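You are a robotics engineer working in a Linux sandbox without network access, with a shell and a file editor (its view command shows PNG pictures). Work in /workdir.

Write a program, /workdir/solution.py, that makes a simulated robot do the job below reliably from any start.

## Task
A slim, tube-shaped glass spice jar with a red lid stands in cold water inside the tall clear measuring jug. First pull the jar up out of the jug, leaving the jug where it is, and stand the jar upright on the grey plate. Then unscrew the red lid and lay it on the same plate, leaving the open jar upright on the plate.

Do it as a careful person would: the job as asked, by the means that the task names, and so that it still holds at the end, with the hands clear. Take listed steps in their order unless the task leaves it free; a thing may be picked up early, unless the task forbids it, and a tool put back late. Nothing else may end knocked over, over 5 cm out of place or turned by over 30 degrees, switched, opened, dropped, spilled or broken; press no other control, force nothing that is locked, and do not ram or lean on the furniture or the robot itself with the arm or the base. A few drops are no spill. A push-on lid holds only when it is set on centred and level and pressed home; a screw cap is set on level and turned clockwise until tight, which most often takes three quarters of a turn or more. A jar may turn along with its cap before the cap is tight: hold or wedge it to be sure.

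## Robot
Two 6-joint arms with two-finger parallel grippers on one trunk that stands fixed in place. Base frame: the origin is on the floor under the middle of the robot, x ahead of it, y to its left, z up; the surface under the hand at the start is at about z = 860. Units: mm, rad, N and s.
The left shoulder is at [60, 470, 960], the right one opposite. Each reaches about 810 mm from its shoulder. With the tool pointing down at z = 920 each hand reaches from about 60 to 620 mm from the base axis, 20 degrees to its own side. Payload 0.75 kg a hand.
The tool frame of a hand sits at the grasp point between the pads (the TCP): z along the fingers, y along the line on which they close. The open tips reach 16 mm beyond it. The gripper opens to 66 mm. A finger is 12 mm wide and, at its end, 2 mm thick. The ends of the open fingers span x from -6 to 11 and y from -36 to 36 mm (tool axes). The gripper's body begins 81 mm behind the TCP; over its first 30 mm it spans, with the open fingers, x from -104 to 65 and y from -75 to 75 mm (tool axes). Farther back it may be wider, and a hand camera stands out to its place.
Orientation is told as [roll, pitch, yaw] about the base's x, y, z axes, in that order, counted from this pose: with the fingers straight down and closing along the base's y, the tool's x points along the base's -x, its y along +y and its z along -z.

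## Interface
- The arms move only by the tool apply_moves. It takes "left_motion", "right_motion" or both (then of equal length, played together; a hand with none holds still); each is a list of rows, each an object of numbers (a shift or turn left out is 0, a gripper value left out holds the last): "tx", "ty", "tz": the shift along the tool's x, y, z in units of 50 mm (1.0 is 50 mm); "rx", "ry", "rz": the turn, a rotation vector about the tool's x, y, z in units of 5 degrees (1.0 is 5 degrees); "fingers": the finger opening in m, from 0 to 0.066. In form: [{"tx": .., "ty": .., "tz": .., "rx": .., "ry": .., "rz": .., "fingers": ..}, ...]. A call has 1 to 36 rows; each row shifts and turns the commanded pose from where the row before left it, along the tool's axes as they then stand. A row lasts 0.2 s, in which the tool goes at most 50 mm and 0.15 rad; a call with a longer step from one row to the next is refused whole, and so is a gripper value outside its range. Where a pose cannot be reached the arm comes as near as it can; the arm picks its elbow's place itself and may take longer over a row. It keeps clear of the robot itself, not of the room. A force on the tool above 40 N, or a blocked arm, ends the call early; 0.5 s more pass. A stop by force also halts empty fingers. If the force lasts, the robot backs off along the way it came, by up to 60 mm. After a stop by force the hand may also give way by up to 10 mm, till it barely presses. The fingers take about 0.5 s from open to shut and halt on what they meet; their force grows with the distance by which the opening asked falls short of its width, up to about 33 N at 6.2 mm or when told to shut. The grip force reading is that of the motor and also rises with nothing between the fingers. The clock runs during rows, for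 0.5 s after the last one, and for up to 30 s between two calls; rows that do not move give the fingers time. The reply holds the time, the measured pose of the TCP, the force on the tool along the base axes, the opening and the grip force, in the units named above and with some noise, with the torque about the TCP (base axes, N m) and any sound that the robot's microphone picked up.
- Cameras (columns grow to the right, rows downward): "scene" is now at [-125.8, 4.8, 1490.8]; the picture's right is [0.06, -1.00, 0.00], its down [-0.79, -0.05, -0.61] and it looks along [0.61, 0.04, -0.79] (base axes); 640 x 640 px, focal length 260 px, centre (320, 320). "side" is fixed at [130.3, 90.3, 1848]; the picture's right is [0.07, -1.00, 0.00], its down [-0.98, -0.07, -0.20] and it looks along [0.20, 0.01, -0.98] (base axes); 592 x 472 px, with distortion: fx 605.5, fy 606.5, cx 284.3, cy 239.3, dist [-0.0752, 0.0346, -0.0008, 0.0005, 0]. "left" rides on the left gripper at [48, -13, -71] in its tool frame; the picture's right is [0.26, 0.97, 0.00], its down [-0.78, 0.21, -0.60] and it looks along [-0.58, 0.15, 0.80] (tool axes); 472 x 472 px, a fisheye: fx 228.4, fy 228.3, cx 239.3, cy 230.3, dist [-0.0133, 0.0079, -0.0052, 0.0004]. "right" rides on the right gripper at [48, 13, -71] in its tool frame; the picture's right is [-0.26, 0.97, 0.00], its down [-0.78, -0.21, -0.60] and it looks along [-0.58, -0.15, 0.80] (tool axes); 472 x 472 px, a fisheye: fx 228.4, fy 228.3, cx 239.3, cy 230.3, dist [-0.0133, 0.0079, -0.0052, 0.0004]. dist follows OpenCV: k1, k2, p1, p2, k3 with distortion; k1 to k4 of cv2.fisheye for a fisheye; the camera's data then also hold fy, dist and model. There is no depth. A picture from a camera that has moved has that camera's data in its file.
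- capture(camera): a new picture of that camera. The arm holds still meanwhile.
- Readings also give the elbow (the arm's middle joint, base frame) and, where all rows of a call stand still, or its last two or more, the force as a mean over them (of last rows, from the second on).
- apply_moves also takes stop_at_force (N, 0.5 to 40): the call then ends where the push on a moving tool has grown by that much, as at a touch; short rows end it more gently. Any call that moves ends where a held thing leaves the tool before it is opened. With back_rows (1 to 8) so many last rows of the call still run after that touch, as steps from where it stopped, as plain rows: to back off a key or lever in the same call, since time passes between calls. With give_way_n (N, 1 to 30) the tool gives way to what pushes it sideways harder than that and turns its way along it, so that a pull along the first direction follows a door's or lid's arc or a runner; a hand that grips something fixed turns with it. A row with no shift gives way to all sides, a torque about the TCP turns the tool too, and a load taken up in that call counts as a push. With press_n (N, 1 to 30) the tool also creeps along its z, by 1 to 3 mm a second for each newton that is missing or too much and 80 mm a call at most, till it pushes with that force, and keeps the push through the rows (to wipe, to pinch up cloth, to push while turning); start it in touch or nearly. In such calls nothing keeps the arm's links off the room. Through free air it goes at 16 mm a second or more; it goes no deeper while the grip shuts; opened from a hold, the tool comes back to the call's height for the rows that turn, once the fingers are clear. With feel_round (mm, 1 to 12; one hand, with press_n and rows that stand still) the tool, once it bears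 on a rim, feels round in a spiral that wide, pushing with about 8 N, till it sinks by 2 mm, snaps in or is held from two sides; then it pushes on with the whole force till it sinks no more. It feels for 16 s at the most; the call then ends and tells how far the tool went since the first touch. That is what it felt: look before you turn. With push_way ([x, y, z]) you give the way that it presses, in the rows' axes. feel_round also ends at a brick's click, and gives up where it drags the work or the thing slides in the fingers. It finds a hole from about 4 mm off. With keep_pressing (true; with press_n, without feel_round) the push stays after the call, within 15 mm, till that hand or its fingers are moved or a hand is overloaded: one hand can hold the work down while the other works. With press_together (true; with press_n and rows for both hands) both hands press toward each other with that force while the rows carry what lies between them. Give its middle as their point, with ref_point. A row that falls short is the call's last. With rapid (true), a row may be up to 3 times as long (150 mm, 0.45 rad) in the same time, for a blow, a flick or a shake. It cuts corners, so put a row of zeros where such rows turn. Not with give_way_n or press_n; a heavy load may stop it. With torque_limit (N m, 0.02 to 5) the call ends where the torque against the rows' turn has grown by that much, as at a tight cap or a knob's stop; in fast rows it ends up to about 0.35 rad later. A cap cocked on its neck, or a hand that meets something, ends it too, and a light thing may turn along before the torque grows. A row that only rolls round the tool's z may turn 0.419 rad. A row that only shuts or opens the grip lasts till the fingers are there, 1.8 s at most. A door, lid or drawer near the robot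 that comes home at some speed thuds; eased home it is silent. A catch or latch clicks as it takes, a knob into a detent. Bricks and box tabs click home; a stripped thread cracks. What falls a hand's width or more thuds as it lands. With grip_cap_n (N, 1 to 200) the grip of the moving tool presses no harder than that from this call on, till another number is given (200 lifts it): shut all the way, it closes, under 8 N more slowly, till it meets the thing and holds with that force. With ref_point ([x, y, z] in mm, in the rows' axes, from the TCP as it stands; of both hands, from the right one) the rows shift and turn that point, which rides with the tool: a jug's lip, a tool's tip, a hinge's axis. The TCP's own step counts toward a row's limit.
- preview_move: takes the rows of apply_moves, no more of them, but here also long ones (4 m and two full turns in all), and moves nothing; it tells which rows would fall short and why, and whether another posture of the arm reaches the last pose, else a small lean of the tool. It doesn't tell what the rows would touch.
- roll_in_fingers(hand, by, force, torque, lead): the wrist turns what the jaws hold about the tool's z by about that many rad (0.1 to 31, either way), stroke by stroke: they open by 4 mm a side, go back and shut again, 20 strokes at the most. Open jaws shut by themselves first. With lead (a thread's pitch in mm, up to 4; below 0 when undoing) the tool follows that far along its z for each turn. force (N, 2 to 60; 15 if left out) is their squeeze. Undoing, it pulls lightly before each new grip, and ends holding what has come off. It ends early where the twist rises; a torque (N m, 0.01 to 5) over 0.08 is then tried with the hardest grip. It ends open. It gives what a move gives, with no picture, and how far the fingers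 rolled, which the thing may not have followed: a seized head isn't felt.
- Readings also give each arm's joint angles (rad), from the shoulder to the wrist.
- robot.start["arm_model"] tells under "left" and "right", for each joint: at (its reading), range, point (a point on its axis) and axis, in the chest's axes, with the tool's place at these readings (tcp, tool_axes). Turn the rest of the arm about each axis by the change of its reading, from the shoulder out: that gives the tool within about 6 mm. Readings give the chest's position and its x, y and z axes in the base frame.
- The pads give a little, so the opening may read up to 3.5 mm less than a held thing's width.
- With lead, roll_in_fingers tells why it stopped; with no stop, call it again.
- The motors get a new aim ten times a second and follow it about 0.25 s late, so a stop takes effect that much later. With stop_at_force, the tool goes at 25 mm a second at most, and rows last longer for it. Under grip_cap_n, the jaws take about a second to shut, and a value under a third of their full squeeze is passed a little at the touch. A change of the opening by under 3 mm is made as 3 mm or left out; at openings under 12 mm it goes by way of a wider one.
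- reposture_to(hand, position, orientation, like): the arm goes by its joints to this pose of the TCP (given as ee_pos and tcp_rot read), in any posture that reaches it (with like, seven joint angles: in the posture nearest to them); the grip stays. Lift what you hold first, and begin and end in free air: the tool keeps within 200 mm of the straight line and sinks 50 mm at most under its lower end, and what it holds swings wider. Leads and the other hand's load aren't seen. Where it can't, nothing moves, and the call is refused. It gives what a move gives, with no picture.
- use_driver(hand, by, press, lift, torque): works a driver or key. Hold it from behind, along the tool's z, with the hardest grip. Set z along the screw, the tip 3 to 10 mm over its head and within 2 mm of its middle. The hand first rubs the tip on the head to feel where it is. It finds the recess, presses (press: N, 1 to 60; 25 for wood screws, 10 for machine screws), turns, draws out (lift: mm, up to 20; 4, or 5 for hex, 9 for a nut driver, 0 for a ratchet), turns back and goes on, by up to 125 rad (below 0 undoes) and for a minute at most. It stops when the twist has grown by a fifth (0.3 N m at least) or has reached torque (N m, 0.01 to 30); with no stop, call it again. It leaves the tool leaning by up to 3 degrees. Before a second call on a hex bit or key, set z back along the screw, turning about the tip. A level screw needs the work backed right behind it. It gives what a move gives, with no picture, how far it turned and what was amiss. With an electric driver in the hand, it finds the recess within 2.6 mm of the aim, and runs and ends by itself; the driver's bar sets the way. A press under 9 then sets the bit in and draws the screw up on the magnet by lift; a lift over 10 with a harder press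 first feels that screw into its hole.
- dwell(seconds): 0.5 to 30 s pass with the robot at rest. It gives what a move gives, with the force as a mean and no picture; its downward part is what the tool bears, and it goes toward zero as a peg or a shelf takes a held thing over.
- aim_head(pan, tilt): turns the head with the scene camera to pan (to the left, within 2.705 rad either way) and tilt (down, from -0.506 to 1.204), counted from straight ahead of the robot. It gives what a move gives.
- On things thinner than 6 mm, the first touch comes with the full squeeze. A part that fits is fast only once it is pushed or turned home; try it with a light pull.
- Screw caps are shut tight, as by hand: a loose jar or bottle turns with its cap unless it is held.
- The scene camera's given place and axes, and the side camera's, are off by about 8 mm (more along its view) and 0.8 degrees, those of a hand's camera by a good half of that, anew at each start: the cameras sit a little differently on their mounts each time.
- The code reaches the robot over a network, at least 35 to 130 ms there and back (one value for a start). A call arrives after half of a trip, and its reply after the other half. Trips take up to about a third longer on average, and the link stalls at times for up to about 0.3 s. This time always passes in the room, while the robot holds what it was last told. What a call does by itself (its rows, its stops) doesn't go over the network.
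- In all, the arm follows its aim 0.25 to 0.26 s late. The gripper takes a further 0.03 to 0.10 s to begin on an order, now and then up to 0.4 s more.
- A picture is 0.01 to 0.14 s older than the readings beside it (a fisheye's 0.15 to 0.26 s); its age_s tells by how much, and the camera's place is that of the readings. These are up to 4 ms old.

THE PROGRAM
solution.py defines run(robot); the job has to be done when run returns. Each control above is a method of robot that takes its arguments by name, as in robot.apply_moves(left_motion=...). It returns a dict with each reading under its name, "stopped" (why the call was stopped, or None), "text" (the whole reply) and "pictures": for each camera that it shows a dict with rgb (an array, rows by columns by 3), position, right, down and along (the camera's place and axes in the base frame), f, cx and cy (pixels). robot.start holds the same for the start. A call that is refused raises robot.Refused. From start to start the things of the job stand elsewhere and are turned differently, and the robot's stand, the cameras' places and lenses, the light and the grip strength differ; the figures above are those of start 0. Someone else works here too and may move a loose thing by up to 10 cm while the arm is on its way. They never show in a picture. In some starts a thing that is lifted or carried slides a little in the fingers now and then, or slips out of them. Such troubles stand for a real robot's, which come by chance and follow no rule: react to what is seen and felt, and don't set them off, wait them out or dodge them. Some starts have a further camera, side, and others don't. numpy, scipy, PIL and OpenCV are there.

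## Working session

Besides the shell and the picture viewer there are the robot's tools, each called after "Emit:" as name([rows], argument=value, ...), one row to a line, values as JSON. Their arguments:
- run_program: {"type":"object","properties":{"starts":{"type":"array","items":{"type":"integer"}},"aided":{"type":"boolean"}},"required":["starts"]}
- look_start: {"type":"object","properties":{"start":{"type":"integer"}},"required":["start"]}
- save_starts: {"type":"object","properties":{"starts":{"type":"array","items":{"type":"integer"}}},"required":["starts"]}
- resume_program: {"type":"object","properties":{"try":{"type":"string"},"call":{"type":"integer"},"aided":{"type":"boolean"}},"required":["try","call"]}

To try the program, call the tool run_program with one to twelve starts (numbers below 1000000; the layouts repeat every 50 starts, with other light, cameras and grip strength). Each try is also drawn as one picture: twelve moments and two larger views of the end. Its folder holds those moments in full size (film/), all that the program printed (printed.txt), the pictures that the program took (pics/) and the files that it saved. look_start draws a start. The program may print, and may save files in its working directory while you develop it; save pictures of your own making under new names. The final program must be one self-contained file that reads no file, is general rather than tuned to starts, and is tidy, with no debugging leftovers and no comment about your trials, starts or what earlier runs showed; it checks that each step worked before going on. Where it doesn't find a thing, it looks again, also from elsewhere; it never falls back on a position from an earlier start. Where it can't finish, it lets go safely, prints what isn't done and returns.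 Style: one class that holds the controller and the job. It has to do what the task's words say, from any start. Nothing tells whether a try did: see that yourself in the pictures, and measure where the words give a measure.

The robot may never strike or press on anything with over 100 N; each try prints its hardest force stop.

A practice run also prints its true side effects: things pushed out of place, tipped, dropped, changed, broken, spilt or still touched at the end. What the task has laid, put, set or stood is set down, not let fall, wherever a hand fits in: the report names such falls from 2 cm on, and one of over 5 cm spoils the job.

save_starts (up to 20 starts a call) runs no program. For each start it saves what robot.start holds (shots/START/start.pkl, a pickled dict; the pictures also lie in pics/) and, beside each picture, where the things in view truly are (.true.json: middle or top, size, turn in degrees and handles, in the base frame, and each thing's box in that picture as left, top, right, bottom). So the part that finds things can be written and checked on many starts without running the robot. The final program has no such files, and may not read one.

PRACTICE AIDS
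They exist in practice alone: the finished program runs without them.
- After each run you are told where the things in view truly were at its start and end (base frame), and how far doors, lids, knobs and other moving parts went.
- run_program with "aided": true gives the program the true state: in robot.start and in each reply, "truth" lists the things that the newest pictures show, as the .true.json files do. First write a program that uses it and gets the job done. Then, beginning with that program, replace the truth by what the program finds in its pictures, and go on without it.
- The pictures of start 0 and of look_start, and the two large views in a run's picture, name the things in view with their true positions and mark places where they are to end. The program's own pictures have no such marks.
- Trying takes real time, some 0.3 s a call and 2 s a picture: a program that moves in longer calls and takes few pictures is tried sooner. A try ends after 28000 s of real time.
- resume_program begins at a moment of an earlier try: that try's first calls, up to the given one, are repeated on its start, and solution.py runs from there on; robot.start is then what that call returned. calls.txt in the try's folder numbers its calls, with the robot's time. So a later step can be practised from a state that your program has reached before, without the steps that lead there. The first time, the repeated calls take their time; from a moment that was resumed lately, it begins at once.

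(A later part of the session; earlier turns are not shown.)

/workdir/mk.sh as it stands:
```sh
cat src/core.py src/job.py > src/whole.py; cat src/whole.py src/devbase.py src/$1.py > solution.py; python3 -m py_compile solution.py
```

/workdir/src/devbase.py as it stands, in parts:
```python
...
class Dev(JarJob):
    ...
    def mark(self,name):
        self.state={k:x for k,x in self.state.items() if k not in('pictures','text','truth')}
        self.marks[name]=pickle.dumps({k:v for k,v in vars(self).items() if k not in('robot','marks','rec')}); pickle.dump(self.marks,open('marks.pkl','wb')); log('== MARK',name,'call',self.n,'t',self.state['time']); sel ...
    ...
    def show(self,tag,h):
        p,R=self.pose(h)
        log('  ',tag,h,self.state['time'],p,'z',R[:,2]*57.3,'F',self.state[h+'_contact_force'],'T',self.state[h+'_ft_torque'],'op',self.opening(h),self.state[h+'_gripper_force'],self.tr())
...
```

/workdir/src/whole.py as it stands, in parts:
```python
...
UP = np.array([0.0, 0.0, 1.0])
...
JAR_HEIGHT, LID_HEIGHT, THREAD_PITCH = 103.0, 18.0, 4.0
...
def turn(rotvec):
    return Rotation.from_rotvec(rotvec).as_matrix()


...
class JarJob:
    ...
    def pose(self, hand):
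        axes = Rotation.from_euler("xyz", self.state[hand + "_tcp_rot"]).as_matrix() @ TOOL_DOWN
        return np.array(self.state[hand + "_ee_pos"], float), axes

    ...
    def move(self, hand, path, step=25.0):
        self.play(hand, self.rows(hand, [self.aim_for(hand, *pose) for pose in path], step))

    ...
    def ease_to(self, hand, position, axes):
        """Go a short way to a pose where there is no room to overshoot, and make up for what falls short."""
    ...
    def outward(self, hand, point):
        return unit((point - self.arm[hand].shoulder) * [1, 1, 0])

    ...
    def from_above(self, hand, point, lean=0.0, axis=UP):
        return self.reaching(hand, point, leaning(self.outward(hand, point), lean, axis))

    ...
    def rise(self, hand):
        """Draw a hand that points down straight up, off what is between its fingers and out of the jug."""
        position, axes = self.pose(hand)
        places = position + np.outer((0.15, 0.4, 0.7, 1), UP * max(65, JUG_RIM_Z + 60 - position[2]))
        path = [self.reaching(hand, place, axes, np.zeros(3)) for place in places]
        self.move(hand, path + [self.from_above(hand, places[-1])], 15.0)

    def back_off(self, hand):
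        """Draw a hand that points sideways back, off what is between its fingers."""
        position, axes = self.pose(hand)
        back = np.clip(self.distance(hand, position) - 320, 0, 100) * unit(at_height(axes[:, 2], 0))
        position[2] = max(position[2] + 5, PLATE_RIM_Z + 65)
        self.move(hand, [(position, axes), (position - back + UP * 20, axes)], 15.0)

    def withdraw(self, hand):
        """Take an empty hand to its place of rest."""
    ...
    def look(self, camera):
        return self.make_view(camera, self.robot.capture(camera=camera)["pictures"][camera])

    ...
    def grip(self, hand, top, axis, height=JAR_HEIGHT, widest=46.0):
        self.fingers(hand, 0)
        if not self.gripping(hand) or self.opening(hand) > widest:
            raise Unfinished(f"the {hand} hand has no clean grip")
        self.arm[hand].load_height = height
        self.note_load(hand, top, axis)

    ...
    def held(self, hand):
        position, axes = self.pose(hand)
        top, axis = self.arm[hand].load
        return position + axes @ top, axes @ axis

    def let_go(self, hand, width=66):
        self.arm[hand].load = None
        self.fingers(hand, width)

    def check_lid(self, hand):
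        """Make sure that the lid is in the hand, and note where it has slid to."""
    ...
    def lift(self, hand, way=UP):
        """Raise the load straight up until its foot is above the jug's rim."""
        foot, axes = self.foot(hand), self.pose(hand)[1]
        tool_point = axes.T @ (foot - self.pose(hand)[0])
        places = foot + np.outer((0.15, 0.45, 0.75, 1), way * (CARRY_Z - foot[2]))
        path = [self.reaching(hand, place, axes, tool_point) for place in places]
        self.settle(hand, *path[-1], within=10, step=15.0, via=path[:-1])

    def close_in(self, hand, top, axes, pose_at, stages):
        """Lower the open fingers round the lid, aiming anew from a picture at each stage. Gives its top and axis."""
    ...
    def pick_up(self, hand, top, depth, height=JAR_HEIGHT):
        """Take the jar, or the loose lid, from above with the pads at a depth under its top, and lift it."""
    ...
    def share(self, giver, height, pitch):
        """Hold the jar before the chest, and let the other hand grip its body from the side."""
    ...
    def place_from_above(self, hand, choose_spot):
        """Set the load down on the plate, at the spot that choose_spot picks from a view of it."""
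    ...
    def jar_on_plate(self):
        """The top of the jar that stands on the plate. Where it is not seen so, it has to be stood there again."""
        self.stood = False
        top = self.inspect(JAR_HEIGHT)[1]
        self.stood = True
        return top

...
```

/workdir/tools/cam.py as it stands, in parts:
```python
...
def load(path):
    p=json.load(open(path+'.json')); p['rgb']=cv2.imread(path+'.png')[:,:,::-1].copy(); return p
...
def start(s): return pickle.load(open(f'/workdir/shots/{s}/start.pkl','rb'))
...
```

```bash
cd /workdir && sed -n 1,290p src/job.py
```

```text
    def survey(self):
        """Views of the counter: from the fixed cameras, then from the free hands at several places."""
        for camera in self.fixed_cameras:
            yield self.look(camera)
        for x, y in ((340, 220), (340, 40), (430, 130)):
            for hand in HANDS:
                point = np.array([x, y * self.arm[hand].side, 1150.0])
                if not self.arm[hand].load and norm((point - self.pose(self.arm[hand].other)[0])[:2]) > 220:
                    self.withdraw(hand)
                    self.settle(hand, *self.from_above(hand, point), within=10, step=35.0)
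                    view = self.look(hand)
                    self.withdraw(hand)
                    yield view

    def find_plate(self):
        for view in self.survey():
            plate = self.see_plate(view, WORK_AREA, WORK_RADIUS, least_share=0.45)
            if plate is not None:
                self.plate, self.plate_lost = plate, False
                return
        raise Unfinished("the plate is not found")

    def hover(self, hand, point):
        """A view of a point from above, with the hand clear of the jug and the jar."""
        above = at_height(point, JUG_RIM_Z + 72 + 15 * self.failures) - self.outward(hand, point) * 25
        self.settle(hand, *self.from_above(hand, self.drawn_in(hand, above, 470)), within=8, step=35.0)
        return self.look(hand)

    def find(self, spot, z):
        """Bring the nearest free hand over what spot finds at a height: that hand, the lid's top and its axis, or None."""
        for view in self.survey():
            guess = spot(view, at_height(WORK_AREA, z), WORK_RADIUS)
            if guess:
                hand = self.worker if self.lid_off else self.nearest_hand(guess[0])
                seen = spot(self.hover(hand, guess[0]), at_height(guess[0], z), 150)
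                if seen:
                    return hand, *seen
                self.withdraw(hand)

    # ---- Holding

    def gripping(self, hand):
        return 28 < self.opening(hand) < 46

    def grip(self, hand, top, axis, height=JAR_HEIGHT, widest=46.0):
        self.fingers(hand, 0)
        if not self.gripping(hand) or self.opening(hand) > widest:
            raise Unfinished(f"the {hand} hand has no clean grip")
        self.arm[hand].load_height = height
        self.note_load(hand, top, axis)

    def note_load(self, hand, top, axis):
        position, axes = self.pose(hand)
        self.arm[hand].load = axes.T @ (top - position), axes.T @ axis

    def held(self, hand):
        position, axes = self.pose(hand)
        top, axis = self.arm[hand].load
        return position + axes @ top, axes @ axis

    def let_go(self, hand, width=66):
        self.arm[hand].load = None
        self.fingers(hand, width)

    def check_lid(self, hand):
        """Make sure that the lid is in the hand, and note where it has slid to."""
        if not self.gripping(hand):
            raise Unfinished(f"the {hand} hand has lost its load")
        top, axis = self.held(hand)
        seen = self.see_lid(self.look(hand), [(top - axis * slide, axis) for slide in (0, 12, 24)])
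        if seen:
            self.note_load(hand, *seen)

    def check_jar(self, hand):
        """Note how the jar has slid and swivelled between the pads of a hand that holds it from the side."""
        view, (position, axes), (top, axis) = self.look(hand), self.pose(hand), self.arm[hand].load
        length = (top[0] - PAD_X) / axis[0]
        grips = [position + axes @ [PAD_X, 0, top[2] - axis[2] * length + depth] for depth in (-4, 0, 4)]
        ways = [axes @ turn([0, -pitch, 0]) @ unit(axis * [1, skew, 1])
                for pitch in np.arange(-0.2, 0.5, 0.05) for skew in (0, 0.5, 1)]
        jars = [(grip + way * (length - slide), way) for grip in grips for way in ways for slide in range(-8, 30, 2)]
        scores = red_edge(view, np.array([outline(view, *jar, LID + SPICE) for jar in jars]), 4 * COMPASS)
        if scores.max() > 0.08:
            self.note_load(hand, *jars[scores.argmax()])

    def way_in(self, hand, point):
        """The heading in which a hand comes at a point. One that points sideways swerves until it clears the jug."""
        for swerve in np.arange(0, 0.7, 0.05) * self.arm[hand].side:
            heading = turn(UP * swerve) @ self.outward(hand, point)
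            if not self.sideways(hand) or norm((point - 140 * heading - self.jug)[:2]) > 170:
                break
        return heading

    def carrying(self, hand, foot, heading=None):
        """The pose that has the load's foot at a place, as upright as the arm's reach and the camera's housing allow."""
        top, axis = self.arm[hand].load
        heading = self.way_in(hand, foot) if heading is None else heading
        upright = leaning(heading, 0) @ leaning(np.cross([0, 1, 0], axis), 0, axis).T
        tool_point = top - axis * self.arm[hand].load_height
        clearance = (upright @ (CAMERA_CORNER - tool_point))[2]
        if clearance < 16:
            upright = turn(np.cross(UP, heading) * min((16 - clearance) / 100, 0.25)) @ upright
        return self.reaching(hand, foot, upright, tool_point)

    def foot(self, hand):
        top, axis = self.held(hand)
        return top - axis * self.arm[hand].load_height

    def carry(self, hand, foot, within=8.0):
        """Carry the load to a place, staying at its height for as long as the arm is not stretched."""
        near = self.drawn_in(hand, at_height(foot, max(self.foot(hand)[2], foot[2])), 470)
        self.settle(hand, *self.carrying(hand, foot), within, via=[self.carrying(hand, near)])

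    def lift(self, hand, way=UP):
        """Raise the load straight up until its foot is above the jug's rim."""
        foot, axes = self.foot(hand), self.pose(hand)[1]
        tool_point = axes.T @ (foot - self.pose(hand)[0])
        places = foot + np.outer((0.15, 0.45, 0.75, 1), way * (CARRY_Z - foot[2]))
        path = [self.reaching(hand, place, axes, tool_point) for place in places]
        self.settle(hand, *path[-1], within=10, step=15.0, via=path[:-1])

    def close_in(self, hand, top, axes, pose_at, stages):
        """Lower the open fingers round the lid, aiming anew from a picture at each stage. Gives its top and axis."""
        across = pose_at(top)[1][:, 1]
        way = unit(axes[0] - across * (axes[0] @ across))
        for height, within, width in stages:
            for _ in range(3):
                self.settle(hand, *pose_at(top + way * height), within, 20.0 if height > 60 else 10.0)
                if abs(self.opening(hand) - width) > 3:
                    self.fingers(hand, width)
                expected, seen = top, self.see_lid(self.look(hand), [(top, axis) for axis in axes])
                if seen is None:
                    raise Unfinished("the lid is not where it was")
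                top = seen[0]
                if norm(top - expected) < max(7, height / 5):
                    break
        return seen

    def pick_up(self, hand, top, depth, height=JAR_HEIGHT):
        """Take the jar, or the loose lid, from above with the pads at a depth under its top, and lift it."""
        farthest = self.plate + self.outward(hand, self.plate) * 35 + UP * 75
        lean = np.arccos(min(-self.from_above(hand, farthest)[1][2, 2], 1.0))
        top, _ = self.close_in(hand, top, [UP], lambda point: self.from_above(hand, point, lean), ((68, 5, 60), (22, 2, 60)))
        self.ease_to(hand, *self.from_above(hand, top - UP * depth, lean))
        self.grip(hand, top, UP, height)
        self.lift(hand)
        self.check_lid(hand)

    def look_into_jug(self, hand, top):
        """A view into the jug, the lid's top, and how far that lies off the jug's middle."""
        self.settle(hand, *self.from_above(hand, top + UP * 68, JUG_LEAN), within=5)
        view = self.look(hand)
        seen = self.spot_lid(view, top, 150)
        water = seen and self.see_water(view, seen[0])
        if water is None:
            raise Unfinished("the jar is not seen in the jug")
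        top = seen[0]
        if self.plumb is None:
            self.plumb = unit(top - water) if norm((top - water)[:2]) < 10 else UP
        self.jug = water + self.plumb * (WATER_DEPTH - JAR_HEIGHT)
        return view, top, at_height(top - water - self.plumb * WATER_DEPTH, 0)

    def way_into_jug(self, hand, top, axis, offset):
        """The tool's axes with which the fingers keep as far as may be from the jug's wall, and square to the lid."""
        def cost(tool):
            position, axes = self.reaching(hand, top, tool)
            spokes = position + corners @ axes.T - (top - offset)
            backward, askew = axis @ axes[:, 0] + 0.06, abs(axis @ axes[:, 1]) - 0.1
            return norm(np.cross(spokes, self.plumb)).max() + 400 * max(backward, 0) + 25 * max(askew, 0)

        corners = np.vstack([(FINGER_CORNERS + [0, 23, 0]) * [1, side, 1] for side in (-1, 1)])
        headings = [turn(UP * roll) @ self.outward(hand, top) for roll in np.linspace(-2.7, 2.7, 55)]
        return min((leaning(heading, lean, self.plumb) for heading in headings for lean in (0, 0.1, 0.2, 0.3)), key=cost)

    def pull_out(self, hand, top):
        """Take the jar by its lid, with the fingers narrow and clear of the jug's wall, and lift it out."""
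        def pose_at(point):
            return self.reaching(hand, point - tool[:, 0] * (tool[:, 0] @ offset) / 7, tool)

        view, top, offset = self.look_into_jug(hand, top)
        if norm(offset) < 6:
            axes, stages = [self.plumb], ((26, 3, 53), (20, 2, 48), (10, 2, 43))
            tool = leaning(self.outward(hand, top), JUG_LEAN, self.plumb)
        else:
            axes = [unit(self.plumb + offset * tilt) for tilt in (0, 0.012, 0.018)]
            stages = (100, 8, 46), (62, 3, 46), (32, 2, 46), (23, 1.5, 46)
            tool = self.way_into_jug(hand, top, max(axes, key=lambda a: self.fit_red(view, top, a, LID, 8)[2]), offset)
            self.move(hand, [self.from_above(hand, top + UP * 100)])
        top, axis = self.close_in(hand, top, axes, pose_at, stages)
        self.ease_to(hand, *pose_at(top + self.plumb * (2.5 + 5 * abs(tool[:, 0] @ self.plumb))))
        self.grip(hand, top, axis, widest=40.5)
        self.check_lid(hand)
        if self.arm[hand].load[0][2] > 7.5:
            self.arm[hand].load = None
            raise Unfinished("the fingers have too little of the lid")
        self.lift(hand, unit(self.plumb - offset / 200))
        self.move(hand, [self.carrying(hand, self.foot(hand))])
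        self.check_lid(hand)

    def grip_body(self, hand, top, axis, pose_at):
        """Come at the jar across its axis, aiming anew from a picture at two distances, and grip it."""
        for back, within, spread in ((85, 5, 50.0), (45, 2, 10.0)):
            self.settle(hand, *pose_at(top, axis, back), within, 15.0)
            seen = self.see_jar(self.look(hand), top, axis, spread)
            if seen is None:
                raise Unfinished(f"the {hand} hand does not see the jar")
            top, axis = seen
        self.ease_to(hand, *pose_at(top, axis, 0))
        self.grip(hand, top, axis)

    def pick_up_fallen(self, hand, top, axis):
        """Take the lying jar by its middle, with the tips toward its foot and the hand away from the jug, and lift it."""
        def pose_at(top, axis, back):
            point = top - axis * 48
            to_jug = at_height(self.jug - point, 0)
            shaft = unit(UP - unit(to_jug) * np.clip((210 - norm(to_jug)) / 150, 0, 0.25))
            lean = np.clip(shaft @ axis - 0.22, -0.3, 0)
            return self.reaching(hand, point + UP * (back + 3), leaning(heading, lean, shaft))

        outward = self.outward(hand, top - axis * 48)
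        heading = turn(UP * np.clip(np.arctan2(np.cross(outward, axis)[2], outward @ axis), -2.85, 2.85)) @ outward
        self.move(hand, [pose_at(top, axis, 170)])
        self.grip_body(hand, top, axis, pose_at)
        self.lift(hand)

    def turn_upright(self, hand):
        """Swing a hand that has picked up the lying jar from pointing down to pointing sideways."""
        heading = self.outward(hand, BEFORE_CHEST)
        self.move(hand, [self.turning_pose(hand, BEFORE_CHEST)])
        self.swing(hand, BEFORE_CHEST - heading * 70 + UP * 60, leaning(heading, 1.35))
        self.check_jar(hand)

    def share(self, giver, height, pitch):
        """Hold the jar before the chest, and let the other hand grip its body from the side."""
        def pose_at(top, axis, back):
            point = top - axis * (JAR_HEIGHT - height)
            axes = leaning(self.outward(hand, point), np.pi / 2 - pitch, axis)
            return point - axes @ [PAD_X, 0, back], axes

        hand = self.arm[giver].other
        foot = BEFORE_CHEST + [0, 60 * self.arm[giver].side, 0]
        heading = -self.outward(hand, foot)
        self.move(giver, [self.carrying(giver, foot + UP * 80 - heading * 110, heading)])
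        self.move(hand, [self.turning_pose(hand, foot)], 35.0)
        self.swing(hand, *pose_at(foot + UP * JAR_HEIGHT, UP, 115))
        self.settle(giver, *self.carrying(giver, foot, heading), within=5)
        self.check_lid(giver)
        self.grip_body(hand, *self.held(giver), pose_at)

    def set_down(self, hand, spot, width=66):
        """Lower the load in small steps until it is held up from below, and let go."""
        position, axes = self.carrying(hand, spot)
        heights = [np.inf, np.inf]
        for asked in np.arange(33, -37, -3.0):
            self.move(hand, [(position + UP * asked, axes)], 3.5)
            heights.append(self.pose(hand)[0][2] - position[2])
            if heights[-1] - asked > (4 if heights[-3] - heights[-1] < 1.2 else 13):
                self.move(hand, [(position + UP * (heights[-1] - 1), axes)], 3.5)
                return self.let_go(hand, width)
        raise Unfinished("nothing is felt under the load")

    def follow_plate(self, view):
        plate = self.see_plate(view, self.plate)
        if plate is None:
            self.plate_lost = True
            raise Unfinished("the plate is not where it was")
        self.plate = plate

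    def find_plate_anew(self, hand):
        """If the plate was lost from sight, draw the load back out of the cameras' way and search for it."""
        if self.plate_lost:
            self.carry(hand, self.drawn_in(hand, at_height(self.foot(hand), CARRY_Z), 330))
            self.find_plate()

    def lookout(self, hand):
        """The place for the load's foot from which the hand's camera sees the plate past the load."""
        for back in range(130, -20, -10):
            foot = self.plate - self.outward(hand, self.plate) * back + UP * (183 - self.arm[hand].load_height)
            position, axes = self.carrying(hand, foot)
            way = axes.T @ (self.plate - position) - CAMERA_PLACE
            if way[0] > -0.22 * way[2]:
                break
        return foot

    def place_from_above(self, hand, choose_spot):
        """Set the load down on the plate, at the spot that choose_spot picks from a view of it."""
        self.carry(hand, self.lookout(hand))
        spot = None
        for _ in range(4):
```

```bash
cd /workdir && sed -n 290,540p src/job.py; cat src/devbase.py; cat src/full.py; cat tools/brief.sh
```

```text
        for _ in range(4):
            view = self.look(hand)
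            self.follow_plate(view)
            aimed_at, spot = spot, choose_spot(view)
            self.settle(hand, *self.carrying(hand, spot + UP * 38), within=2.5, step=15.0)
            if aimed_at is not None and norm(spot - aimed_at) < 20:
                return self.set_down(hand, spot)
        raise Unfinished("the plate does not keep still")

    def place_from_side(self, hand):
        """Stand the jar on the middle of the plate, steered by a fixed camera that sees both."""
        for camera, place in self.fixed_cameras.items():
            sight = place - self.plate
            self.settle(hand, *self.carrying(hand, self.plate + sight / sight[2] * (JAR_HEIGHT + 45) - UP * JAR_HEIGHT), within=8)
            self.check_jar(hand)
            view, top = self.look(camera), self.held(hand)[0]
            plate, lids = self.see_plate(view, self.plate), self.red_blobs(view, top, 75)
            if plate is not None and lids:
                break
        else:
            self.plate_lost = True
            raise Unfinished("no camera sees both the jar and the plate")
        for _ in range(3):
            self.plate, spot = plate, plate + top - lids[0]
            self.settle(hand, *self.carrying(hand, spot + UP * 38), within=3, step=15.0)
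            plate = self.see_plate(self.look(camera), plate)
            if plate is None or norm(plate - self.plate) < 12:
                return self.set_down(hand, spot)
        raise Unfinished("the plate does not keep still")

    def inspect(self, height):
        """Look at the plate from above: the view, and the top of the lid that is expected at a height over it."""
        view = self.hover(self.worker, self.plate)
        self.follow_plate(view)
        seen = self.spot_lid(view, self.plate + UP * height, 48)
        if seen is None:
            raise Unfinished("the lid is not seen over the plate's floor")
        return view, seen[0]

    # ---- The job

    def reaches_plate_upright(self, hand):
        if self.sideways(hand) or self.distance(hand, self.plate) > 680:
            return False
        return (self.carrying(hand, self.plate)[1] @ self.arm[hand].load[1])[2] > np.cos(0.06)

    def fetch_jar(self):
        """Take the jar out of the jug, or from wherever it has slipped to. Gives the hand that has it."""
        self.find_plate()
        found = self.find(self.spot_jar, JUG_FLOOR_Z + JAR_HEIGHT)
        if not found:
            raise Unfinished("the jar is not found")
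        hand, top, axis = found
        if axis[2] < 0.5:
            self.pick_up_fallen(hand, top, axis)
        elif self.jug is not None and norm((top - self.jug)[:2]) > 110:
            self.pick_up(hand, top, depth=-3)
        else:
            self.pull_out(hand, top)
        return hand

    def stand_jar(self):
        """Pull the jar out of the jug and stand it on the plate, by way of the other hand if the plate is too far."""
        hand = next((hand for hand in HANDS if self.arm[hand].load), None) or self.fetch_jar()
        if self.held(hand)[1][2] < 0.5:
            self.turn_upright(hand)
        self.find_plate_anew(hand)
        if self.reaches_plate_upright(hand):
            self.place_from_above(hand, lambda view: self.plate - self.outward(hand, self.plate) * 10)
        else:
            if not self.sideways(hand):
                self.share(hand, height=53, pitch=0.27)
                self.let_go(hand)
                self.withdraw(hand)
                hand = self.arm[hand].other
            self.place_from_side(hand)
        self.withdraw(hand)
        self.worker = self.nearest_hand(self.plate)
        self.holder = self.arm[self.worker].other
        self.jar_on_plate()

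    def jar_on_plate(self):
        """The top of the jar that stands on the plate. Where it is not seen so, it has to be stood there again."""
        self.stood = False
        top = self.inspect(JAR_HEIGHT)[1]
        self.stood = True
        return top

    def seated_top(self):
        """Where the worker finds the lid's top on the jar in the holder's hand."""
        return self.held(self.holder)[0] + self.seat.offset

    def hold_jar(self):
        """Get the jar into the holder's hand, and note the pose in which the worker can take it back."""
        worker, holder = self.worker, self.holder
        if not self.arm[worker].load:
            self.pick_up(worker, self.jar_on_plate(), BODY_DEPTH)
        self.share(worker, height=30, pitch=0.03)
        (top, axis), axes = self.held(worker), self.pose(worker)[1]
        self.seat = SimpleNamespace(offset=top - self.held(holder)[0], axis=axis, axes=axes)
        self.let_go(worker, 60)
        top, _ = self.close_in(worker, top, [axis], lambda point: pads_at(point, axes), [(10, 2, 56)])
        self.seat.offset = top - self.held(holder)[0]

    def turn_lid(self):
        """Grip the lid with the wrist wound up, and turn it back in one long stroke."""
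        hand, top, axis = self.worker, self.seated_top(), self.seat.axis
        square = leaning(self.outward(hand, top), 0, axis)
        wound = square @ turn([0, 0, STROKE / 2])
        self.move(hand, [(top + axis * 35, axes) for axes in (self.pose(hand)[1], square, wound)])
        top, _ = self.close_in(hand, top, [axis], lambda point: (point, wound), [(20, 2, 56), (3, 2, 56)])
        self.grip(hand, top, axis, LID_HEIGHT)
        position, axes = self.pose(hand)
        rise = axis * THREAD_PITCH * STROKE / (2 * np.pi)
        self.move(hand, [(position + rise * share, axes @ turn([0, 0, -STROKE * share])) for share in (0.25, 0.5, 0.75, 1)])

    def lid_lifts(self):
        """Pull lightly at the lid, and go back if it does not part from the jar."""
        position, axes = self.pose(self.worker)
        gap = self.held(self.worker)[0] - self.seated_top()
        self.move(self.worker, [(position + self.seat.axis * 16, axes)], 3.0)
        if (self.held(self.worker)[0] - self.seated_top() - gap) @ self.seat.axis > 8:
            return True
        self.move(self.worker, [(position, axes)], 5.0)
        return False

    def unscrew(self):
        if not self.stood:
            self.stand_jar()
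        hand = self.worker
        if not self.arm[self.holder].load:
            self.hold_jar()
        for _ in range(4):
            if not self.arm[hand].load:
                self.turn_lid()
            if self.lid_lifts():
                self.lid_off = True
                return
            self.let_go(hand, 56)
        raise Unfinished("the lid does not come off")

    def lay_lid(self):
        hand = self.worker
        if not self.arm[hand].load:
            found = self.find(self.spot_lid, PLATE_FLOOR_Z + LID_HEIGHT)
            if not found:
                raise Unfinished("the lid is not found")
            self.pick_up(hand, found[1], -3, LID_HEIGHT)
        elif norm(self.held(hand)[0] - self.seated_top()) < 50:
            position, axes = self.pose(hand)
            position = position + self.seat.axis * 28
            self.move(hand, [(position, axes), (position, leaning(self.outward(hand, position), 0))], 10.0)
            self.check_lid(hand)
        self.find_plate_anew(hand)
        self.place_from_above(hand, lambda view: self.plate - self.outward(hand, self.plate) * 32)
        self.rise(hand)
        self.lid_offset = (self.inspect(LID_HEIGHT)[1] - self.plate) * [1, 1, 0]

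    def take_back(self):
        """The worker takes the jar out of the holder's hand, gripping it below its shoulder."""
        worker, holder, axis, axes = self.worker, self.holder, self.seat.axis, self.seat.axes
        if not self.arm[worker].load:
            top = self.seated_top()
            self.fingers(worker, 66)
            self.settle(worker, *pads_at(top + axis * 25, axes), via=[pads_at(top + axis * 70, axes)])
            self.settle(worker, *pads_at(top - axis * BODY_DEPTH, axes), step=10.0)
            self.grip(worker, top, axis)
        self.let_go(holder)
        self.back_off(holder)
        self.lift(worker)
        self.withdraw(holder)

    def beside_lid(self, view):
        seen = self.spot_lid(view, self.plate + UP * LID_HEIGHT, 60)
        if seen:
            self.lid_offset = (seen[0] - self.plate) * [1, 1, 0]
        return self.plate + self.lid_offset + 57 * unit(5 * self.outward(self.worker, self.plate) - self.lid_offset)

    def stand_open_jar(self):
        if self.arm[self.holder].load:
            self.take_back()
        if self.arm[self.worker].load:
            self.find_plate_anew(self.worker)
            self.place_from_above(self.worker, self.beside_lid)
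            self.rise(self.worker)
        view, _ = self.inspect(LID_HEIGHT)
        if not self.sees_mouth(view, self.beside_lid(view) + UP * JAR_HEIGHT):
            raise Unfinished("the open jar is not seen standing on the plate")
        self.withdraw(self.worker)

    def clear_hands(self):
        """Find out what each hand still holds, and take the empty ones out of the way."""
        self.call("dwell", seconds=1.0)
        for hand in sorted(HANDS, key=self.sideways):
            if self.arm[hand].load and not self.gripping(hand):
                self.arm[hand].load = None
            if not self.arm[hand].load:
                if self.state[hand + "_gripper_force"] > 2:
                    self.fingers(hand, np.clip(self.opening(hand) + 8, 46, 66))
                self.withdraw(hand)
                self.fingers(hand, 66)

    def put_down(self):
        """Set down whatever is still held: back into the jug, or else on the plate."""
        if self.seat and self.arm[self.holder].load and not self.lid_off:
            self.let_go(self.worker)
        for hand in sorted(HANDS, key=self.sideways):
            if self.arm[hand].load:
                if self.seat and hand == self.holder:
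                    self.take_back()
                    hand = self.worker
                spot = self.plate + self.outward(hand, self.plate) * (-32 if self.arm[hand].load_height == LID_HEIGHT else 25)
                if not self.sideways(hand):
                    spot = spot if self.worker else self.jug
                    self.lift(hand)
                    self.carry(hand, at_height(spot, CARRY_Z))
                self.carry(hand, spot + UP * 38, within=3)
                self.set_down(hand, spot, 53)
                self.withdraw(hand)

    def attempt(self, step, tries):
        for failures in range(tries):
            self.failures = failures
            try:
                step()
                return True
            except (Unfinished, self.robot.Refused) as trouble:
                print(f"Trouble in {step.__name__}: {trouble}")
                if step != self.clear_hands:
                    self.attempt(self.clear_hands, 2)
        return False

    def run(self):
        steps = {"pull the jar out and stand it on the plate": self.stand_jar,
                 "unscrew the lid": self.unscrew,
                 "lay the lid on the plate": self.lay_lid,
                 "leave the open jar upright on the plate": self.stand_open_jar}
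        for hand in HANDS:
            self.make_view(hand, self.robot.start["pictures"][hand])
        self.attempt(self.clear_hands, 2)
        for done, step in enumerate(steps.values()):
            if not self.attempt(step, 6):
                print("Not done: " + "; ".join(list(steps)[done:]) + ".")
                if not self.attempt(self.put_down, 2):
                    print("A hand may still hold something: it found no safe place to let go.")
                return
        print("Done: the open jar and its lid are on the plate.")


np.set_printoptions(suppress=True,precision=1,linewidth=220)
import pickle,traceback
LOG=open('log.txt','w')
def log(*a): print(*a,file=LOG,flush=True)
def deg(v): return np.degrees(v[:2])
class Dev(JarJob):
    known=('stopped','text','time','pictures','truth','stops so far')
    def __init__(self,robot,resume=None):
        self.rec=[]; self.T={}; self.tag=''; self.n=0; self.marks={}; self.npic=0
        if resume:
            self.__dict__.update(pickle.loads(pickle.load(open('/workdir/runs/'+resume[0]+'/marks.pkl','rb'))[resume[1]])); self.robot=robot
        else: super().__init__(robot)
        self.take(robot.start)
    def mark(self,name):
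        self.state={k:x for k,x in self.state.items() if k not in('pictures','text','truth')}
        self.marks[name]=pickle.dumps({k:v for k,v in vars(self).items() if k not in('robot','marks','rec')}); pickle.dump(self.marks,open('marks.pkl','wb')); log('== MARK',name,'call',self.n,'t',self.state['time']); self.tag=name
    def take(self,r):
        for t in r.get('truth') or []:
            old=self.T.get(t['name'])
            if old and t['name'] in('measuring jug','side plate') and np.linalg.norm(np.subtract(old['centre'],t['centre']))>1.5: log('   MOVED',t['name'],old['centre'],t['centre'],t['yaw'])
            self.T[t['name']]=t
    def call(self,control,**a):
        r=super().call(control,**a); self.take(r); self.n+=1
        if r.get('stopped'): log('   STOP',self.n,r['stopped'])
        for k,x in r.items():
            if k not in self.known and not k.startswith(('left_','right_','chest','head','stopped')) and 'joints allow' not in k and x is not None: log('   KEY',k,x)
        if control=='roll_in_fingers':
            for h in HANDS: self.show('roll',h)
        return r
    def play(self,hand,rows,**k):
        super().play(hand,rows,**k)
        if getattr(self,'goal',None) is not None: self.errs.append(self.pose(hand)[0]-self.goal)
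    def settle(self,hand,position,*a,**k):
        self.goal=position; self.errs=[]
        try: super().settle(hand,position,*a,**k)
        finally: self.goal=None
        log('   settle',hand[0],position,*self.errs,'lead',self.arm[hand].lead)
    def look(self,camera):
        r=self.robot.capture(camera=camera); self.take(r); v=self.make_view(camera,r['pictures'][camera]); self.n+=1
        self.rec.append(dict(camera=camera,state={k:x for k,x in self.state.items() if k not in('pictures','text','truth')},tag=self.tag,T=dict(self.T),arm=pickle.dumps({h:vars(a) for h,a in self.arm.items()})))
        pickle.dump(self.rec,open('log.pkl','wb')); log(f'  look #{len(self.rec)-1}',camera,self.tr())
        return v
    def tr(self):
        return ' | '.join(f"{n[-3:]} {np.array(self.T[n]['centre'],int)} t{self.T[n]['tilt']} y{self.T[n]['yaw']:.0f}" for n in('lid','saffron jar') if n in self.T)
    def show(self,tag,h):
        p,R=self.pose(h)
        log('  ',tag,h,self.state['time'],p,'z',R[:,2]*57.3,'F',self.state[h+'_contact_force'],'T',self.state[h+'_ft_torque'],'op',self.opening(h),self.state[h+'_gripper_force'],self.tr())
    def fit_red(self,view,top,axis,*a,**k):
        r=super().fit_red(view,top,axis,*a,**k); log('     red',view.camera,top,deg(axis),'->',r[0],deg(r[1]),f'{r[2]:.2f}'); return r
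    def fit_plate(self,view,c):
        r=super().fit_plate(view,c); self.pf.append(r); return r
    def set_down(self,hand,spot,*a):
        self.sd=[]; z=self.carrying(hand,spot)[0][2]
        try: super().set_down(hand,spot,*a)
        finally:
            log('   down',hand,' '.join(f'{c-z:.0f}/{p-z:.1f}/{f:.0f}' for c,p,f in self.sd[-8:-1] )); self.sd=None
    def move(self,hand,path,*a):
        super().move(hand,path,*a)
        if getattr(self,'sd',None) is not None: self.sd.append((path[-1][0][2],self.pose(hand)[0][2],self.state[hand+'_contact_force'][2]))
    def see_plate(self,view,*a,**k):
        self.pf=[]; r=super().see_plate(view,*a,**k); 
        log('     plate',view.camera,r,[round(float(f[1]),2) for f in self.pf],'true',self.T.get('side plate',{}).get('centre')); return r
    def see_water(self,view,top):
        r=super().see_water(view,top); log('     water',None if r is None else r-top); return r
    def ease_to(self,hand,position,*a,**k):
        self.goal=position; self.errs=[]
        try: super().ease_to(hand,position,*a,**k)
        finally: self.goal=None
        log('   ease',hand[0],position,*self.errs,'lead',self.arm[hand].lead)
    def rise(self,hand):
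        self.show('rise',hand); super().rise(hand)
    def grip(self,hand,*a,**k):
        try: super().grip(hand,*a,**k)
        finally: self.show('grip',hand)
    def let_go(self,hand,*a):
        self.show('before',hand); super().let_go(hand,*a); self.show('let go',hand)
    def calibrate(self,v):
        super().calibrate(v); log('cal',v.camera,self.arm[v.camera].calibrated,self.arm[v.camera].camera_place)
    def attempt(self,step,tries):
        def f():
            if step.__name__!='clear_hands': self.mark(step.__name__+('_again' if step.__name__ in self.marks else ''))
            try: step()
            except Exception as e:
                log('UNFINISHED',step.__name__,repr(e),' < '.join(fr.name for fr in traceback.extract_tb(e.__traceback__)[::-1])); raise
        f.__name__=step.__name__
        return super().attempt(step if step.__name__=='clear_hands' else f,tries)
def stages(robot,names,resume=None):
    j=Dev(robot,resume); go=not resume
    for n in names:
        go=go or n==resume[1]
        try:
            if go: j.mark(n); getattr(j,n)()
        except Exception as e: log('UNFINISHED',repr(e),traceback.format_exc()[-600:]); print('UNFINISHED',n,repr(e)); return j
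    j.mark('end'); return j
def run(robot):
    j=Dev(robot); j.run(); j.mark('end')
for d in runs/$1_start*; do echo "== $d $(tail -1 $d/log.txt | cut -c1-60) | $(tail -1 $d/printed.txt | cut -c1-100)"; grep -h "UNFIN\|STOP\|KEY\|MOVED" $d/log.txt | cut -c1-${2:-200}; done
```

Emit:
resume_program(try="041_start81224", call=73, aided=true)

```text
start 81224: the program ran to its end; ended at 136 s after 21 calls; force stops 1, the hardest at 40 N; side effects: none; picture: runs/043_start81224/film.png
truly, at the start (base frame, mm): saffron jar middle [440.0, 113.0, 914.0], turned -90.0 degrees; side plate middle [402.0, -158.0, 870.0], turned 165.0 degrees; lid middle [440.0, 113.0, 958.0], turned -90.0 degrees; measuring jug middle [455.0, 113.0, 932.0], turned 0.0 degrees
truly, at the end (base frame, mm): saffron jar middle [404.0, -151.0, 916.0], turned -44.0 degrees; side plate middle [402.0, -158.0, 870.0], turned 166.0 degrees; lid middle [404.0, -151.0, 961.0], turned -44.0 degrees; measuring jug middle [455.0, 113.0, 932.0], turned 0.0 degrees; mixing bowl middle [750.0, -150.0, 919.0], turned -90.0 degrees; pinch bowl middle [713.0, 39.0, 881.0], turned -90.0 degrees; utensil drawer middle [513.0, 110.0, 742.0], slid to 0.0 (shut 0.0, open 340.0); spatula middle [680.0, -435.0, 864.0], turned -8.0 degrees; pestle middle [630.0, 413.0, 879.0], turned -82.0 degrees
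truly, parts that move: utensil drawer slides from 0 (shut) to 340 (open) mm: 0 at the start, 0 to 0 on the way, 0 at the end; linen drawer slides from 0 (shut) to 340 (open) mm: 0 at the start, 0 to 0 on the way, 0 at the end
```

```bash
cd /workdir && cut -c1-260 runs/043_start81224/log.txt | grep -v "red \|settle" | tail -30
```

```text
  look #0 right lid [ 402 -155  961] t0 y172 | jar [ 402 -155  916] t0 y172
     plate right [ 394.8 -159.5  864.6] [0.98, 0.0, 0.0, 0.08] true [402.0, -158.0, 870.0]
  look #1 right lid [ 402 -155  961] t0 y172 | jar [ 402 -155  916] t0 y172
  look #2 right lid [ 402 -155  961] t0 y172 | jar [ 402 -155  916] t0 y172
   ease r [ 401.3 -157.2  967.5] [-0.9 -1.6 -0.2] lead [ 0.9 -2.   1.3]
   grip right 121.0 [ 400.4 -159.1  966.5] z [ -0.3  -0.2 -57.3] F [-5.2, -5.2, 2.3] T [0.19, 0.16, 0.0] op 37.8 32.3 lid [ 402 -154  961] t1 y172 | jar [ 402 -155  916] t1 y172
  look #3 right lid [ 399 -150  961] t1 y-141 | jar [ 400 -150  916] t1 y-141
   press 8 right 124.4 [ 400.4 -154.8  966.2] z [  0.1   0.9 -57.3] F [-1.6, -0.9, 10.1] T [0.37, -0.04, -0.08] op 37.8 33.2 lid [ 399 -150  961] t1 y-141 | jar [ 400 -150  916] t1 y-141
166.0
  look #4 right lid [ 398 -153  961] t1 y-92 | jar [ 398 -153  916] t1 y-92
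   press 15 right 127.9 [ 400.6 -155.6  966. ] z [  1.1   1.3 -57.3] F [-4.1, 0.0, 19.4] T [-0.05, -0.03, -0.2] op 37.8 33.0 lid [ 398 -153  961] t1 y-92 | jar [ 398 -153  916] t1 y-92
166.0
  look #5 right lid [ 403 -151  961] t0 y-45 | jar [ 403 -151  916] t0 y-45
   press 22 right 131.3 [ 404.6 -152.6  965.2] z [  2.2   2.6 -57.2] F [5.2, 5.9, 26.6] T [0.25, 0.31, -0.21] op 37.4 32.8 lid [ 403 -151  961] t0 y-45 | jar [ 403 -151  916] t0 y-45
166.0
  look #6 right lid [ 404 -151  961] t0 y-44 | jar [ 404 -151  916] t0 y-44
   press 30 right 132.6 [ 405.  -152.4  965.2] z [  2.5   2.9 -57.2] F [1.6, 0.8, 1.8] T [0.18, -0.11, 0.03] op 37.4 33.2 lid [ 404 -151  961] t0 y-44 | jar [ 404 -151  916] t0 y-44
166.0
   before right 132.6 [ 405.  -152.4  965.2] z [  2.5   2.9 -57.2] F [1.6, 0.8, 1.8] T [0.18, -0.11, 0.03] op 37.4 33.2 lid [ 404 -151  961] t0 y-44 | jar [ 404 -151  916] t0 y-44
   let go right 133.8 [ 404.9 -152.4  965.2] z [  2.5   2.9 -57.2] F [3.3, 2.2, 1.7] T [-0.09, 0.14, 0.01] op 65.5 0.0 lid [ 404 -151  961] t0 y-44 | jar [ 404 -151  916] t0 y-44
   rise right 133.8 [ 404.9 -152.4  965.2] z [  2.5   2.9 -57.2] F [3.3, 2.2, 1.7] T [-0.09, 0.14, 0.01] op 65.5 0.0 lid [ 404 -151  961] t0 y-44 | jar [ 404 -151  916] t0 y-44
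  look #7 scene lid [ 404 -151  961] t0 y-44 | jar [ 404 -151  916] t0 y-44
```

```bash
cd /workdir && cat > tools/reach.py <<'E'
import glob,json,pickle,numpy as np
rows=[]
seen=set()
for d in sorted(glob.glob('shots/*'),key=lambda s:int(s.split('/')[-1])):
    n=int(d.split('/')[-1])
    if n%50 in seen: continue
    seen.add(n%50)
    T={}
    for f in glob.glob(d+'/**/*.true.json',recursive=True):
        j=json.load(open(f)); j=j if isinstance(j,list) else j.get('things',j.get('truth'))
        for t in j: T[t['name']]=t
    p=np.array(T['side plate']['centre']); g=np.array(T['measuring jug']['centre'])
    dl,dr=[np.hypot(p[0]-60,p[1]-s*470) for s in(1,-1)]
    rows.append((min(dl,dr),max(dl,dr),n,p[:2],g[:2],'L' if dl<dr else 'R'))
for r in sorted(rows,key=lambda r:r[0]): print('%4.0f %4.0f'%r[:2],*r[2:])
E
python3 tools/reach.py
```

```text
 361  748 21 [ 328. -228.] [405.  82.] R
 364  885 39 [ 402. -346.] [455.  44.] R
 376  782 35 [ 365. -250.] [405. 101.] R
 397  825 4 [ 408. -278.] [455. 104.] R
 399  771 19 [ 380. -232.] [423. 150.] R
 401  774 18 [ 384. -233.] [405. 142.] R
 413  823 27 [ 421. -270.] [455.  84.] R
 425  761 11 [ 398. -212.] [455.  62.] R
 427  810 5 [ 427. -252.] [423. 100.] R
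 440  723 8 [ 387. -175.] [455.  59.] R
 442  766 32 [ 416. -208.] [455. 118.] R
 447  775 38 [ 426. -213.] [455. 116.] R
 455  704 23 [ 387. -154.] [455.  65.] R
 455  820 13 [ 457. -247.] [476. 150.] R
 460  819 15 [ 461. -244.] [453. 100.] R
 463  715 24 [ 402. -158.] [455. 113.] R
 467  717 10 [ 407. -157.] [455. 191.] R
 470  759 3 [ 437. -189.] [455.  66.] R
 470  667 16 [ 373. -119.] [405. 134.] R
 475  708 37 [ 408. -146.] [367. 150.] R
 484  668 30 [ 387. -113.] [455. 261.] R
 489  687 20 [ 405. -124.] [410. 200.] R
 489  714 34 [ 424. -144.] [505. 136.] R
 495  726 36 [ 438. -150.] [455.  78.] R
 501  695 7 [ 422. -123.] [455. 187.] R
 514  718 6 [ 449. -134.] [505. 117.] R
 519  729 14 [ 460. -139.] [505. 260.] R
 525  631 1 [394. -65.] [455. 190.] R
 530  606 26 [378.  46.] [405. 243.] L
 531  630 33 [399. -61.] [455. 153.] R
 534  734 12 [ 476. -135.] [447. 100.] R
 541  622 22 [401. -50.] [425. 150.] R
 545  690 29 [456. -95.] [455. 148.] R
 551  615 28 [404.  40.] [455. 255.] L
 567  575 0 [384.  -5.] [396. 200.] R
 578  662 25 [463. -55.] [446. 150.] R
 579  651 31 [455. -47.] [505. 166.] R
 590  639 9 [456. -32.] [411. 150.] R
 605  625 17 [457. -13.] [505. 250.] R
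 608  625 2 [459.  11.] [505. 214.] L
```

```bash
cd /workdir && cat > src/exp18.py <<'E'
def run(robot):
    name={-158:'041_start81224',40:'041_start81628',-208:'041_start82032'}
    y=[t for t in robot.start['truth'] if t['name']=='side plate'][0]['centre'][1]
    j=Dev(robot,(name[min(name,key=lambda k:abs(k-y))],'unscrew')); j.state.update(robot.start)
    h,o=j.worker,j.holder
    j.pick_up(h,j.jar_on_plate(),-1)
    j.share(h,height=30,pitch=0.03)
    j.look('scene'); j.show('shared',h)
    (top,axis),(p,R)=j.held(h),j.pose(h)
    for a in (0.5,1.0,1.5):
        j.move(h,[(top+turn(axis*a)@(p-top)+axis*a*4/6.28,turn(axis*a)@R)]); j.look(h); j.show(f'turned {a}',h)
    j.let_go(o); j.back_off(o); j.lift(h); j.withdraw(o); j.check_lid(h)
    j.place_from_above(h,lambda view:j.plate+j.outward(h,j.plate)*25)
    j.rise(h)
    j.mark('finish')
    top=j.jar_on_plate()
    square=j.from_above(h,top)[1]; wound=square@turn([0,0,2.6])
    j.move(h,[(top+UP*70,a) for a in (square,wound)])
    top,_=j.close_in(h,top,[UP],lambda p:(p,wound),[(40,3,56),(12,2,56)])
    j.ease_to(h,top-UP*0,wound); j.grip(h,top,UP,LID_HEIGHT)
    p,R=j.pose(h)
    for a in (0.6,1.2,1.8,2.4,3.0,3.6,4.2):
        j.move(h,[(p,turn(UP*a)@R)]); j.look(h); j.show(f'finish {a}',h)
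    j.move(h,[(p+UP*25,turn(UP*a)@R)],4.0); j.look(h); j.show('lifted',h); j.look('scene')
E
sh mk.sh exp18
```

```text
(no output)
```

Emit:
resume_program(try="041_start81224", call=73, aided=true)

```text
start 81224: the program ran to its end; ended at 222 s after 86 calls; force stops 0; side effects: saffron jar/cap is still touched; picture: runs/044_start81224/film.png
truly, at the start (base frame, mm): saffron jar middle [440.0, 113.0, 914.0], turned -90.0 degrees; side plate middle [402.0, -158.0, 870.0], turned 165.0 degrees; lid middle [440.0, 113.0, 958.0], turned -90.0 degrees; measuring jug middle [455.0, 113.0, 932.0], turned 0.0 degrees
truly, at the end (base frame, mm): saffron jar middle [414.0, -139.0, 916.0], turned 111.0 degrees; side plate middle [402.0, -158.0, 870.0], turned 166.0 degrees; lid middle [413.0, -142.0, 981.0], turned 53.0 degrees; measuring jug middle [455.0, 113.0, 932.0], turned 0.0 degrees; mixing bowl middle [750.0, -150.0, 919.0], turned -90.0 degrees; utensil drawer middle [513.0, 110.0, 742.0], slid to 0.0 (shut 0.0, open 340.0); pinch bowl middle [713.0, 39.0, 881.0], turned -90.0 degrees; place mat middle [810.0, -166.0, 861.0], its own corners [[570.0, 0.0, 862.0], [570.0, -333.0, 862.0], [1050.0, -333.0, 862.0], [1050.0, 0.0, 862.0]], 100% lying open; spatula middle [680.0, -435.0, 864.0], turned -8.0 degrees; fluted ramekin middle [787.0, 70.0, 879.0], turned -90.0 degrees; pestle middle [630.0, 413.0, 879.0], turned -82.0 degrees
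truly, parts that move: utensil drawer slides from 0 (shut) to 340 (open) mm: 0 at the start, 0 to 0 on the way, 0 at the end
```

```bash
cd /workdir && cut -c1-260 runs/044_start81224/log.txt | grep -v "red \|settle\|look #" | tail -40
```

```text
     plate right [ 394.6 -159.   864.8] [1.0, 0.0, 0.05, 0.0] true [402.0, -158.0, 870.0]
   ease r [ 404.3 -154.9  968.8] [-0.2 -0.9  0.5] lead [ 0.7 -1.7  2.2]
   grip right 116.7 [ 403.9 -155.8  969. ] z [ -0.2  -0.1 -57.3] F [-0.2, -1.2, 4.7] T [-0.04, 0.15, 0.01] op 37.4 32.7 lid [ 403 -155  961] t0 y172 | jar [ 403 -155  916] t0 y172
   ease l [198.7 -56.4 979.2] [-0.9 -0.3 -1.1] lead [-0.7 -4.3  6.2]
   grip left 143.2 [198.8 -57.1 977.4] z [ 14.6 -55.2  -5.1] F [-4.2, 14.1, 1.5] T [-0.44, -0.16, 0.28] op 40.0 33.2 lid [ 198  -58 1050] t1 y-126 | jar [ 199  -58 1006] t1 y-126
   turned 0.5 right 145.0 [ 196.9  -58.9 1057.9] z [ -0.2  -0.5 -57.3] F [1.2, 4.8, 6.3] T [0.04, 0.26, -0.14] op 37.4 33.0 lid [ 198  -57 1050] t1 y-98 | jar [ 199  -58 1005] t1 y-124
   turned 1.0 right 146.7 [ 195.5  -59.3 1056.3] z [ -0.4  -0.7 -57.3] F [-0.6, 2.9, 2.7] T [0.38, 0.17, -0.09] op 37.4 33.5 lid [ 197  -57 1048] t2 y-69 | jar [ 198  -58 1003] t2 y-124
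   turned 1.5 right 148.3 [ 194.9  -60.2 1054.4] z [ -0.4  -1.  -57.3] F [1.1, 8.7, 6.4] T [0.05, 0.3, -0.11] op 37.4 33.1 lid [ 197  -56 1047] t2 y-41 | jar [ 198  -58 1001] t2 y-124
   before left 148.3 [199.4 -57.6 973.1] z [ 14.5 -55.1  -5.8] F [-2.1, 6.0, 0.4] T [-0.24, -0.2, 0.14] op 40.0 33.1 lid [ 197  -56 1047] t2 y-41 | jar [ 198  -58 1001] t2 y-124
   let go left 150.0 [199.5 -57.6 973.2] z [ 14.5 -55.1  -5.7] F [0.6, -0.8, 1.0] T [0.44, 0.09, -0.03] op 65.9 0.1 lid [ 198  -57 1046] t2 y-41 | jar [ 199  -58 1001] t2 y-124
     plate right [ 395.6 -158.3  865.8] [0.79, 0.0, 0.0, 0.0] true [402.0, -158.0, 870.0]
     plate right [ 395.7 -157.9  865.7] [0.83, 0.0, 0.0, 0.03] true [402.0, -158.0, 870.0]
   before right 187.8 [ 415.1 -139.8  969.9] z [ -0.1  -0.1 -57.3] F [-4.4, -2.6, 2.4] T [0.1, -0.16, -0.01] op 37.4 33.1 lid [ 414 -139  962] t0 y172 | jar [ 414 -139  916] t0 y89
   let go right 189.4 [ 415.1 -139.7  970. ] z [ -0.1  -0.1 -57.3] F [0.1, -0.4, -0.9] T [0.08, -0.02, -0.02] op 65.9 0.0 lid [ 414 -139  962] t0 y173 | jar [ 414 -139  916] t0 y89
   down right 15/13.2/6 12/10.5/4 9/8.1/4 6/5.7/4 3/3.1/5 0/2.7/16 -3/2.7/16
   rise right 189.4 [ 415.1 -139.7  970. ] z [ -0.1  -0.1 -57.3] F [0.1, -0.4, -0.9] T [0.08, -0.02, -0.02] op 65.9 0.0 lid [ 414 -139  962] t0 y173 | jar [ 414 -139  916] t0 y89
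== MARK finish call 132 t 191.9
     plate right [ 394.8 -159.   864.6] [0.85, 0.0, 0.1, 0.04] true [402.0, -158.0, 870.0]
   ease r [ 413.3 -140.9  969. ] [-0.5 -0.7  0.3] lead [ 0.6 -2.1  2.4]
   grip right 207.6 [ 412.9 -141.9  967.4] z [ -0.4  -0.2 -57.3] F [4.4, 4.1, 8.8] T [-0.23, 0.3, 0.01] op 37.4 33.2 lid [ 414 -138  962] t1 y173 | jar [ 414 -138  916] t1 y89
   finish 0.6 right 209.2 [ 413.4 -141.4  967.8] z [ -0.2   0.1 -57.3] F [4.8, 5.1, 8.8] T [-0.05, 0.05, -0.08] op 37.4 32.8 lid [ 413 -138  962] t1 y-153 | jar [ 414 -138  916] t1 y93
   finish 1.2 right 211.0 [ 413.8 -141.6  967.8] z [  0.1  -0.1 -57.3] F [10.7, 10.5, 13.8] T [-0.04, 0.41, -0.12] op 37.4 33.3 lid [ 413 -138  962] t1 y-119 | jar [ 413 -139  916] t0 y104
   finish 1.8 right 212.9 [ 413.6 -140.7  968.3] z [  0.3   0.1 -57.3] F [-3.1, -1.4, 4.1] T [0.5, -0.27, -0.1] op 37.4 32.6 lid [ 412 -138  963] t1 y-85 | jar [ 413 -139  916] t1 y105
   finish 2.4 right 214.5 [ 412.6 -139.5  968.9] z [  0.3   0.3 -57.3] F [-2.4, -0.7, 5.2] T [0.53, -0.26, -0.1] op 37.4 32.9 lid [ 412 -138  963] t2 y-50 | jar [ 413 -139  916] t1 y105
   finish 3.0 right 216.3 [ 411.6 -138.9  969.1] z [  0.2   0.5 -57.3] F [9.9, 11.0, 14.7] T [0.1, 0.42, -0.07] op 37.4 33.0 lid [ 411 -138  964] t2 y-16 | jar [ 413 -139  917] t2 y108
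   finish 3.6 right 218.2 [ 410.5 -139.9  969.7] z [  0.2   0.7 -57.3] F [-7.2, -3.2, 5.0] T [0.35, -0.21, -0.06] op 37.4 32.5 lid [ 411 -139  964] t2 y19 | jar [ 413 -139  917] t2 y111
   finish 4.2 right 220.1 [ 411.3 -141.   969.8] z [ -0.1   0.8 -57.3] F [-2.9, 0.1, 6.1] T [0.0, 0.0, -0.07] op 37.4 33.0 lid [ 413 -140  964] t2 y53 | jar [ 413 -139  916] t1 y111
   lifted right 222.2 [ 411.1 -143.6  986.3] z [ -0.6  -0.1 -57.3] F [-12.8, -11.8, -6.4] T [0.26, -0.2, -0.02] op 37.4 33.0 lid [ 413 -142  981] t1 y53 | jar [ 414 -139  916] t0 y111
```

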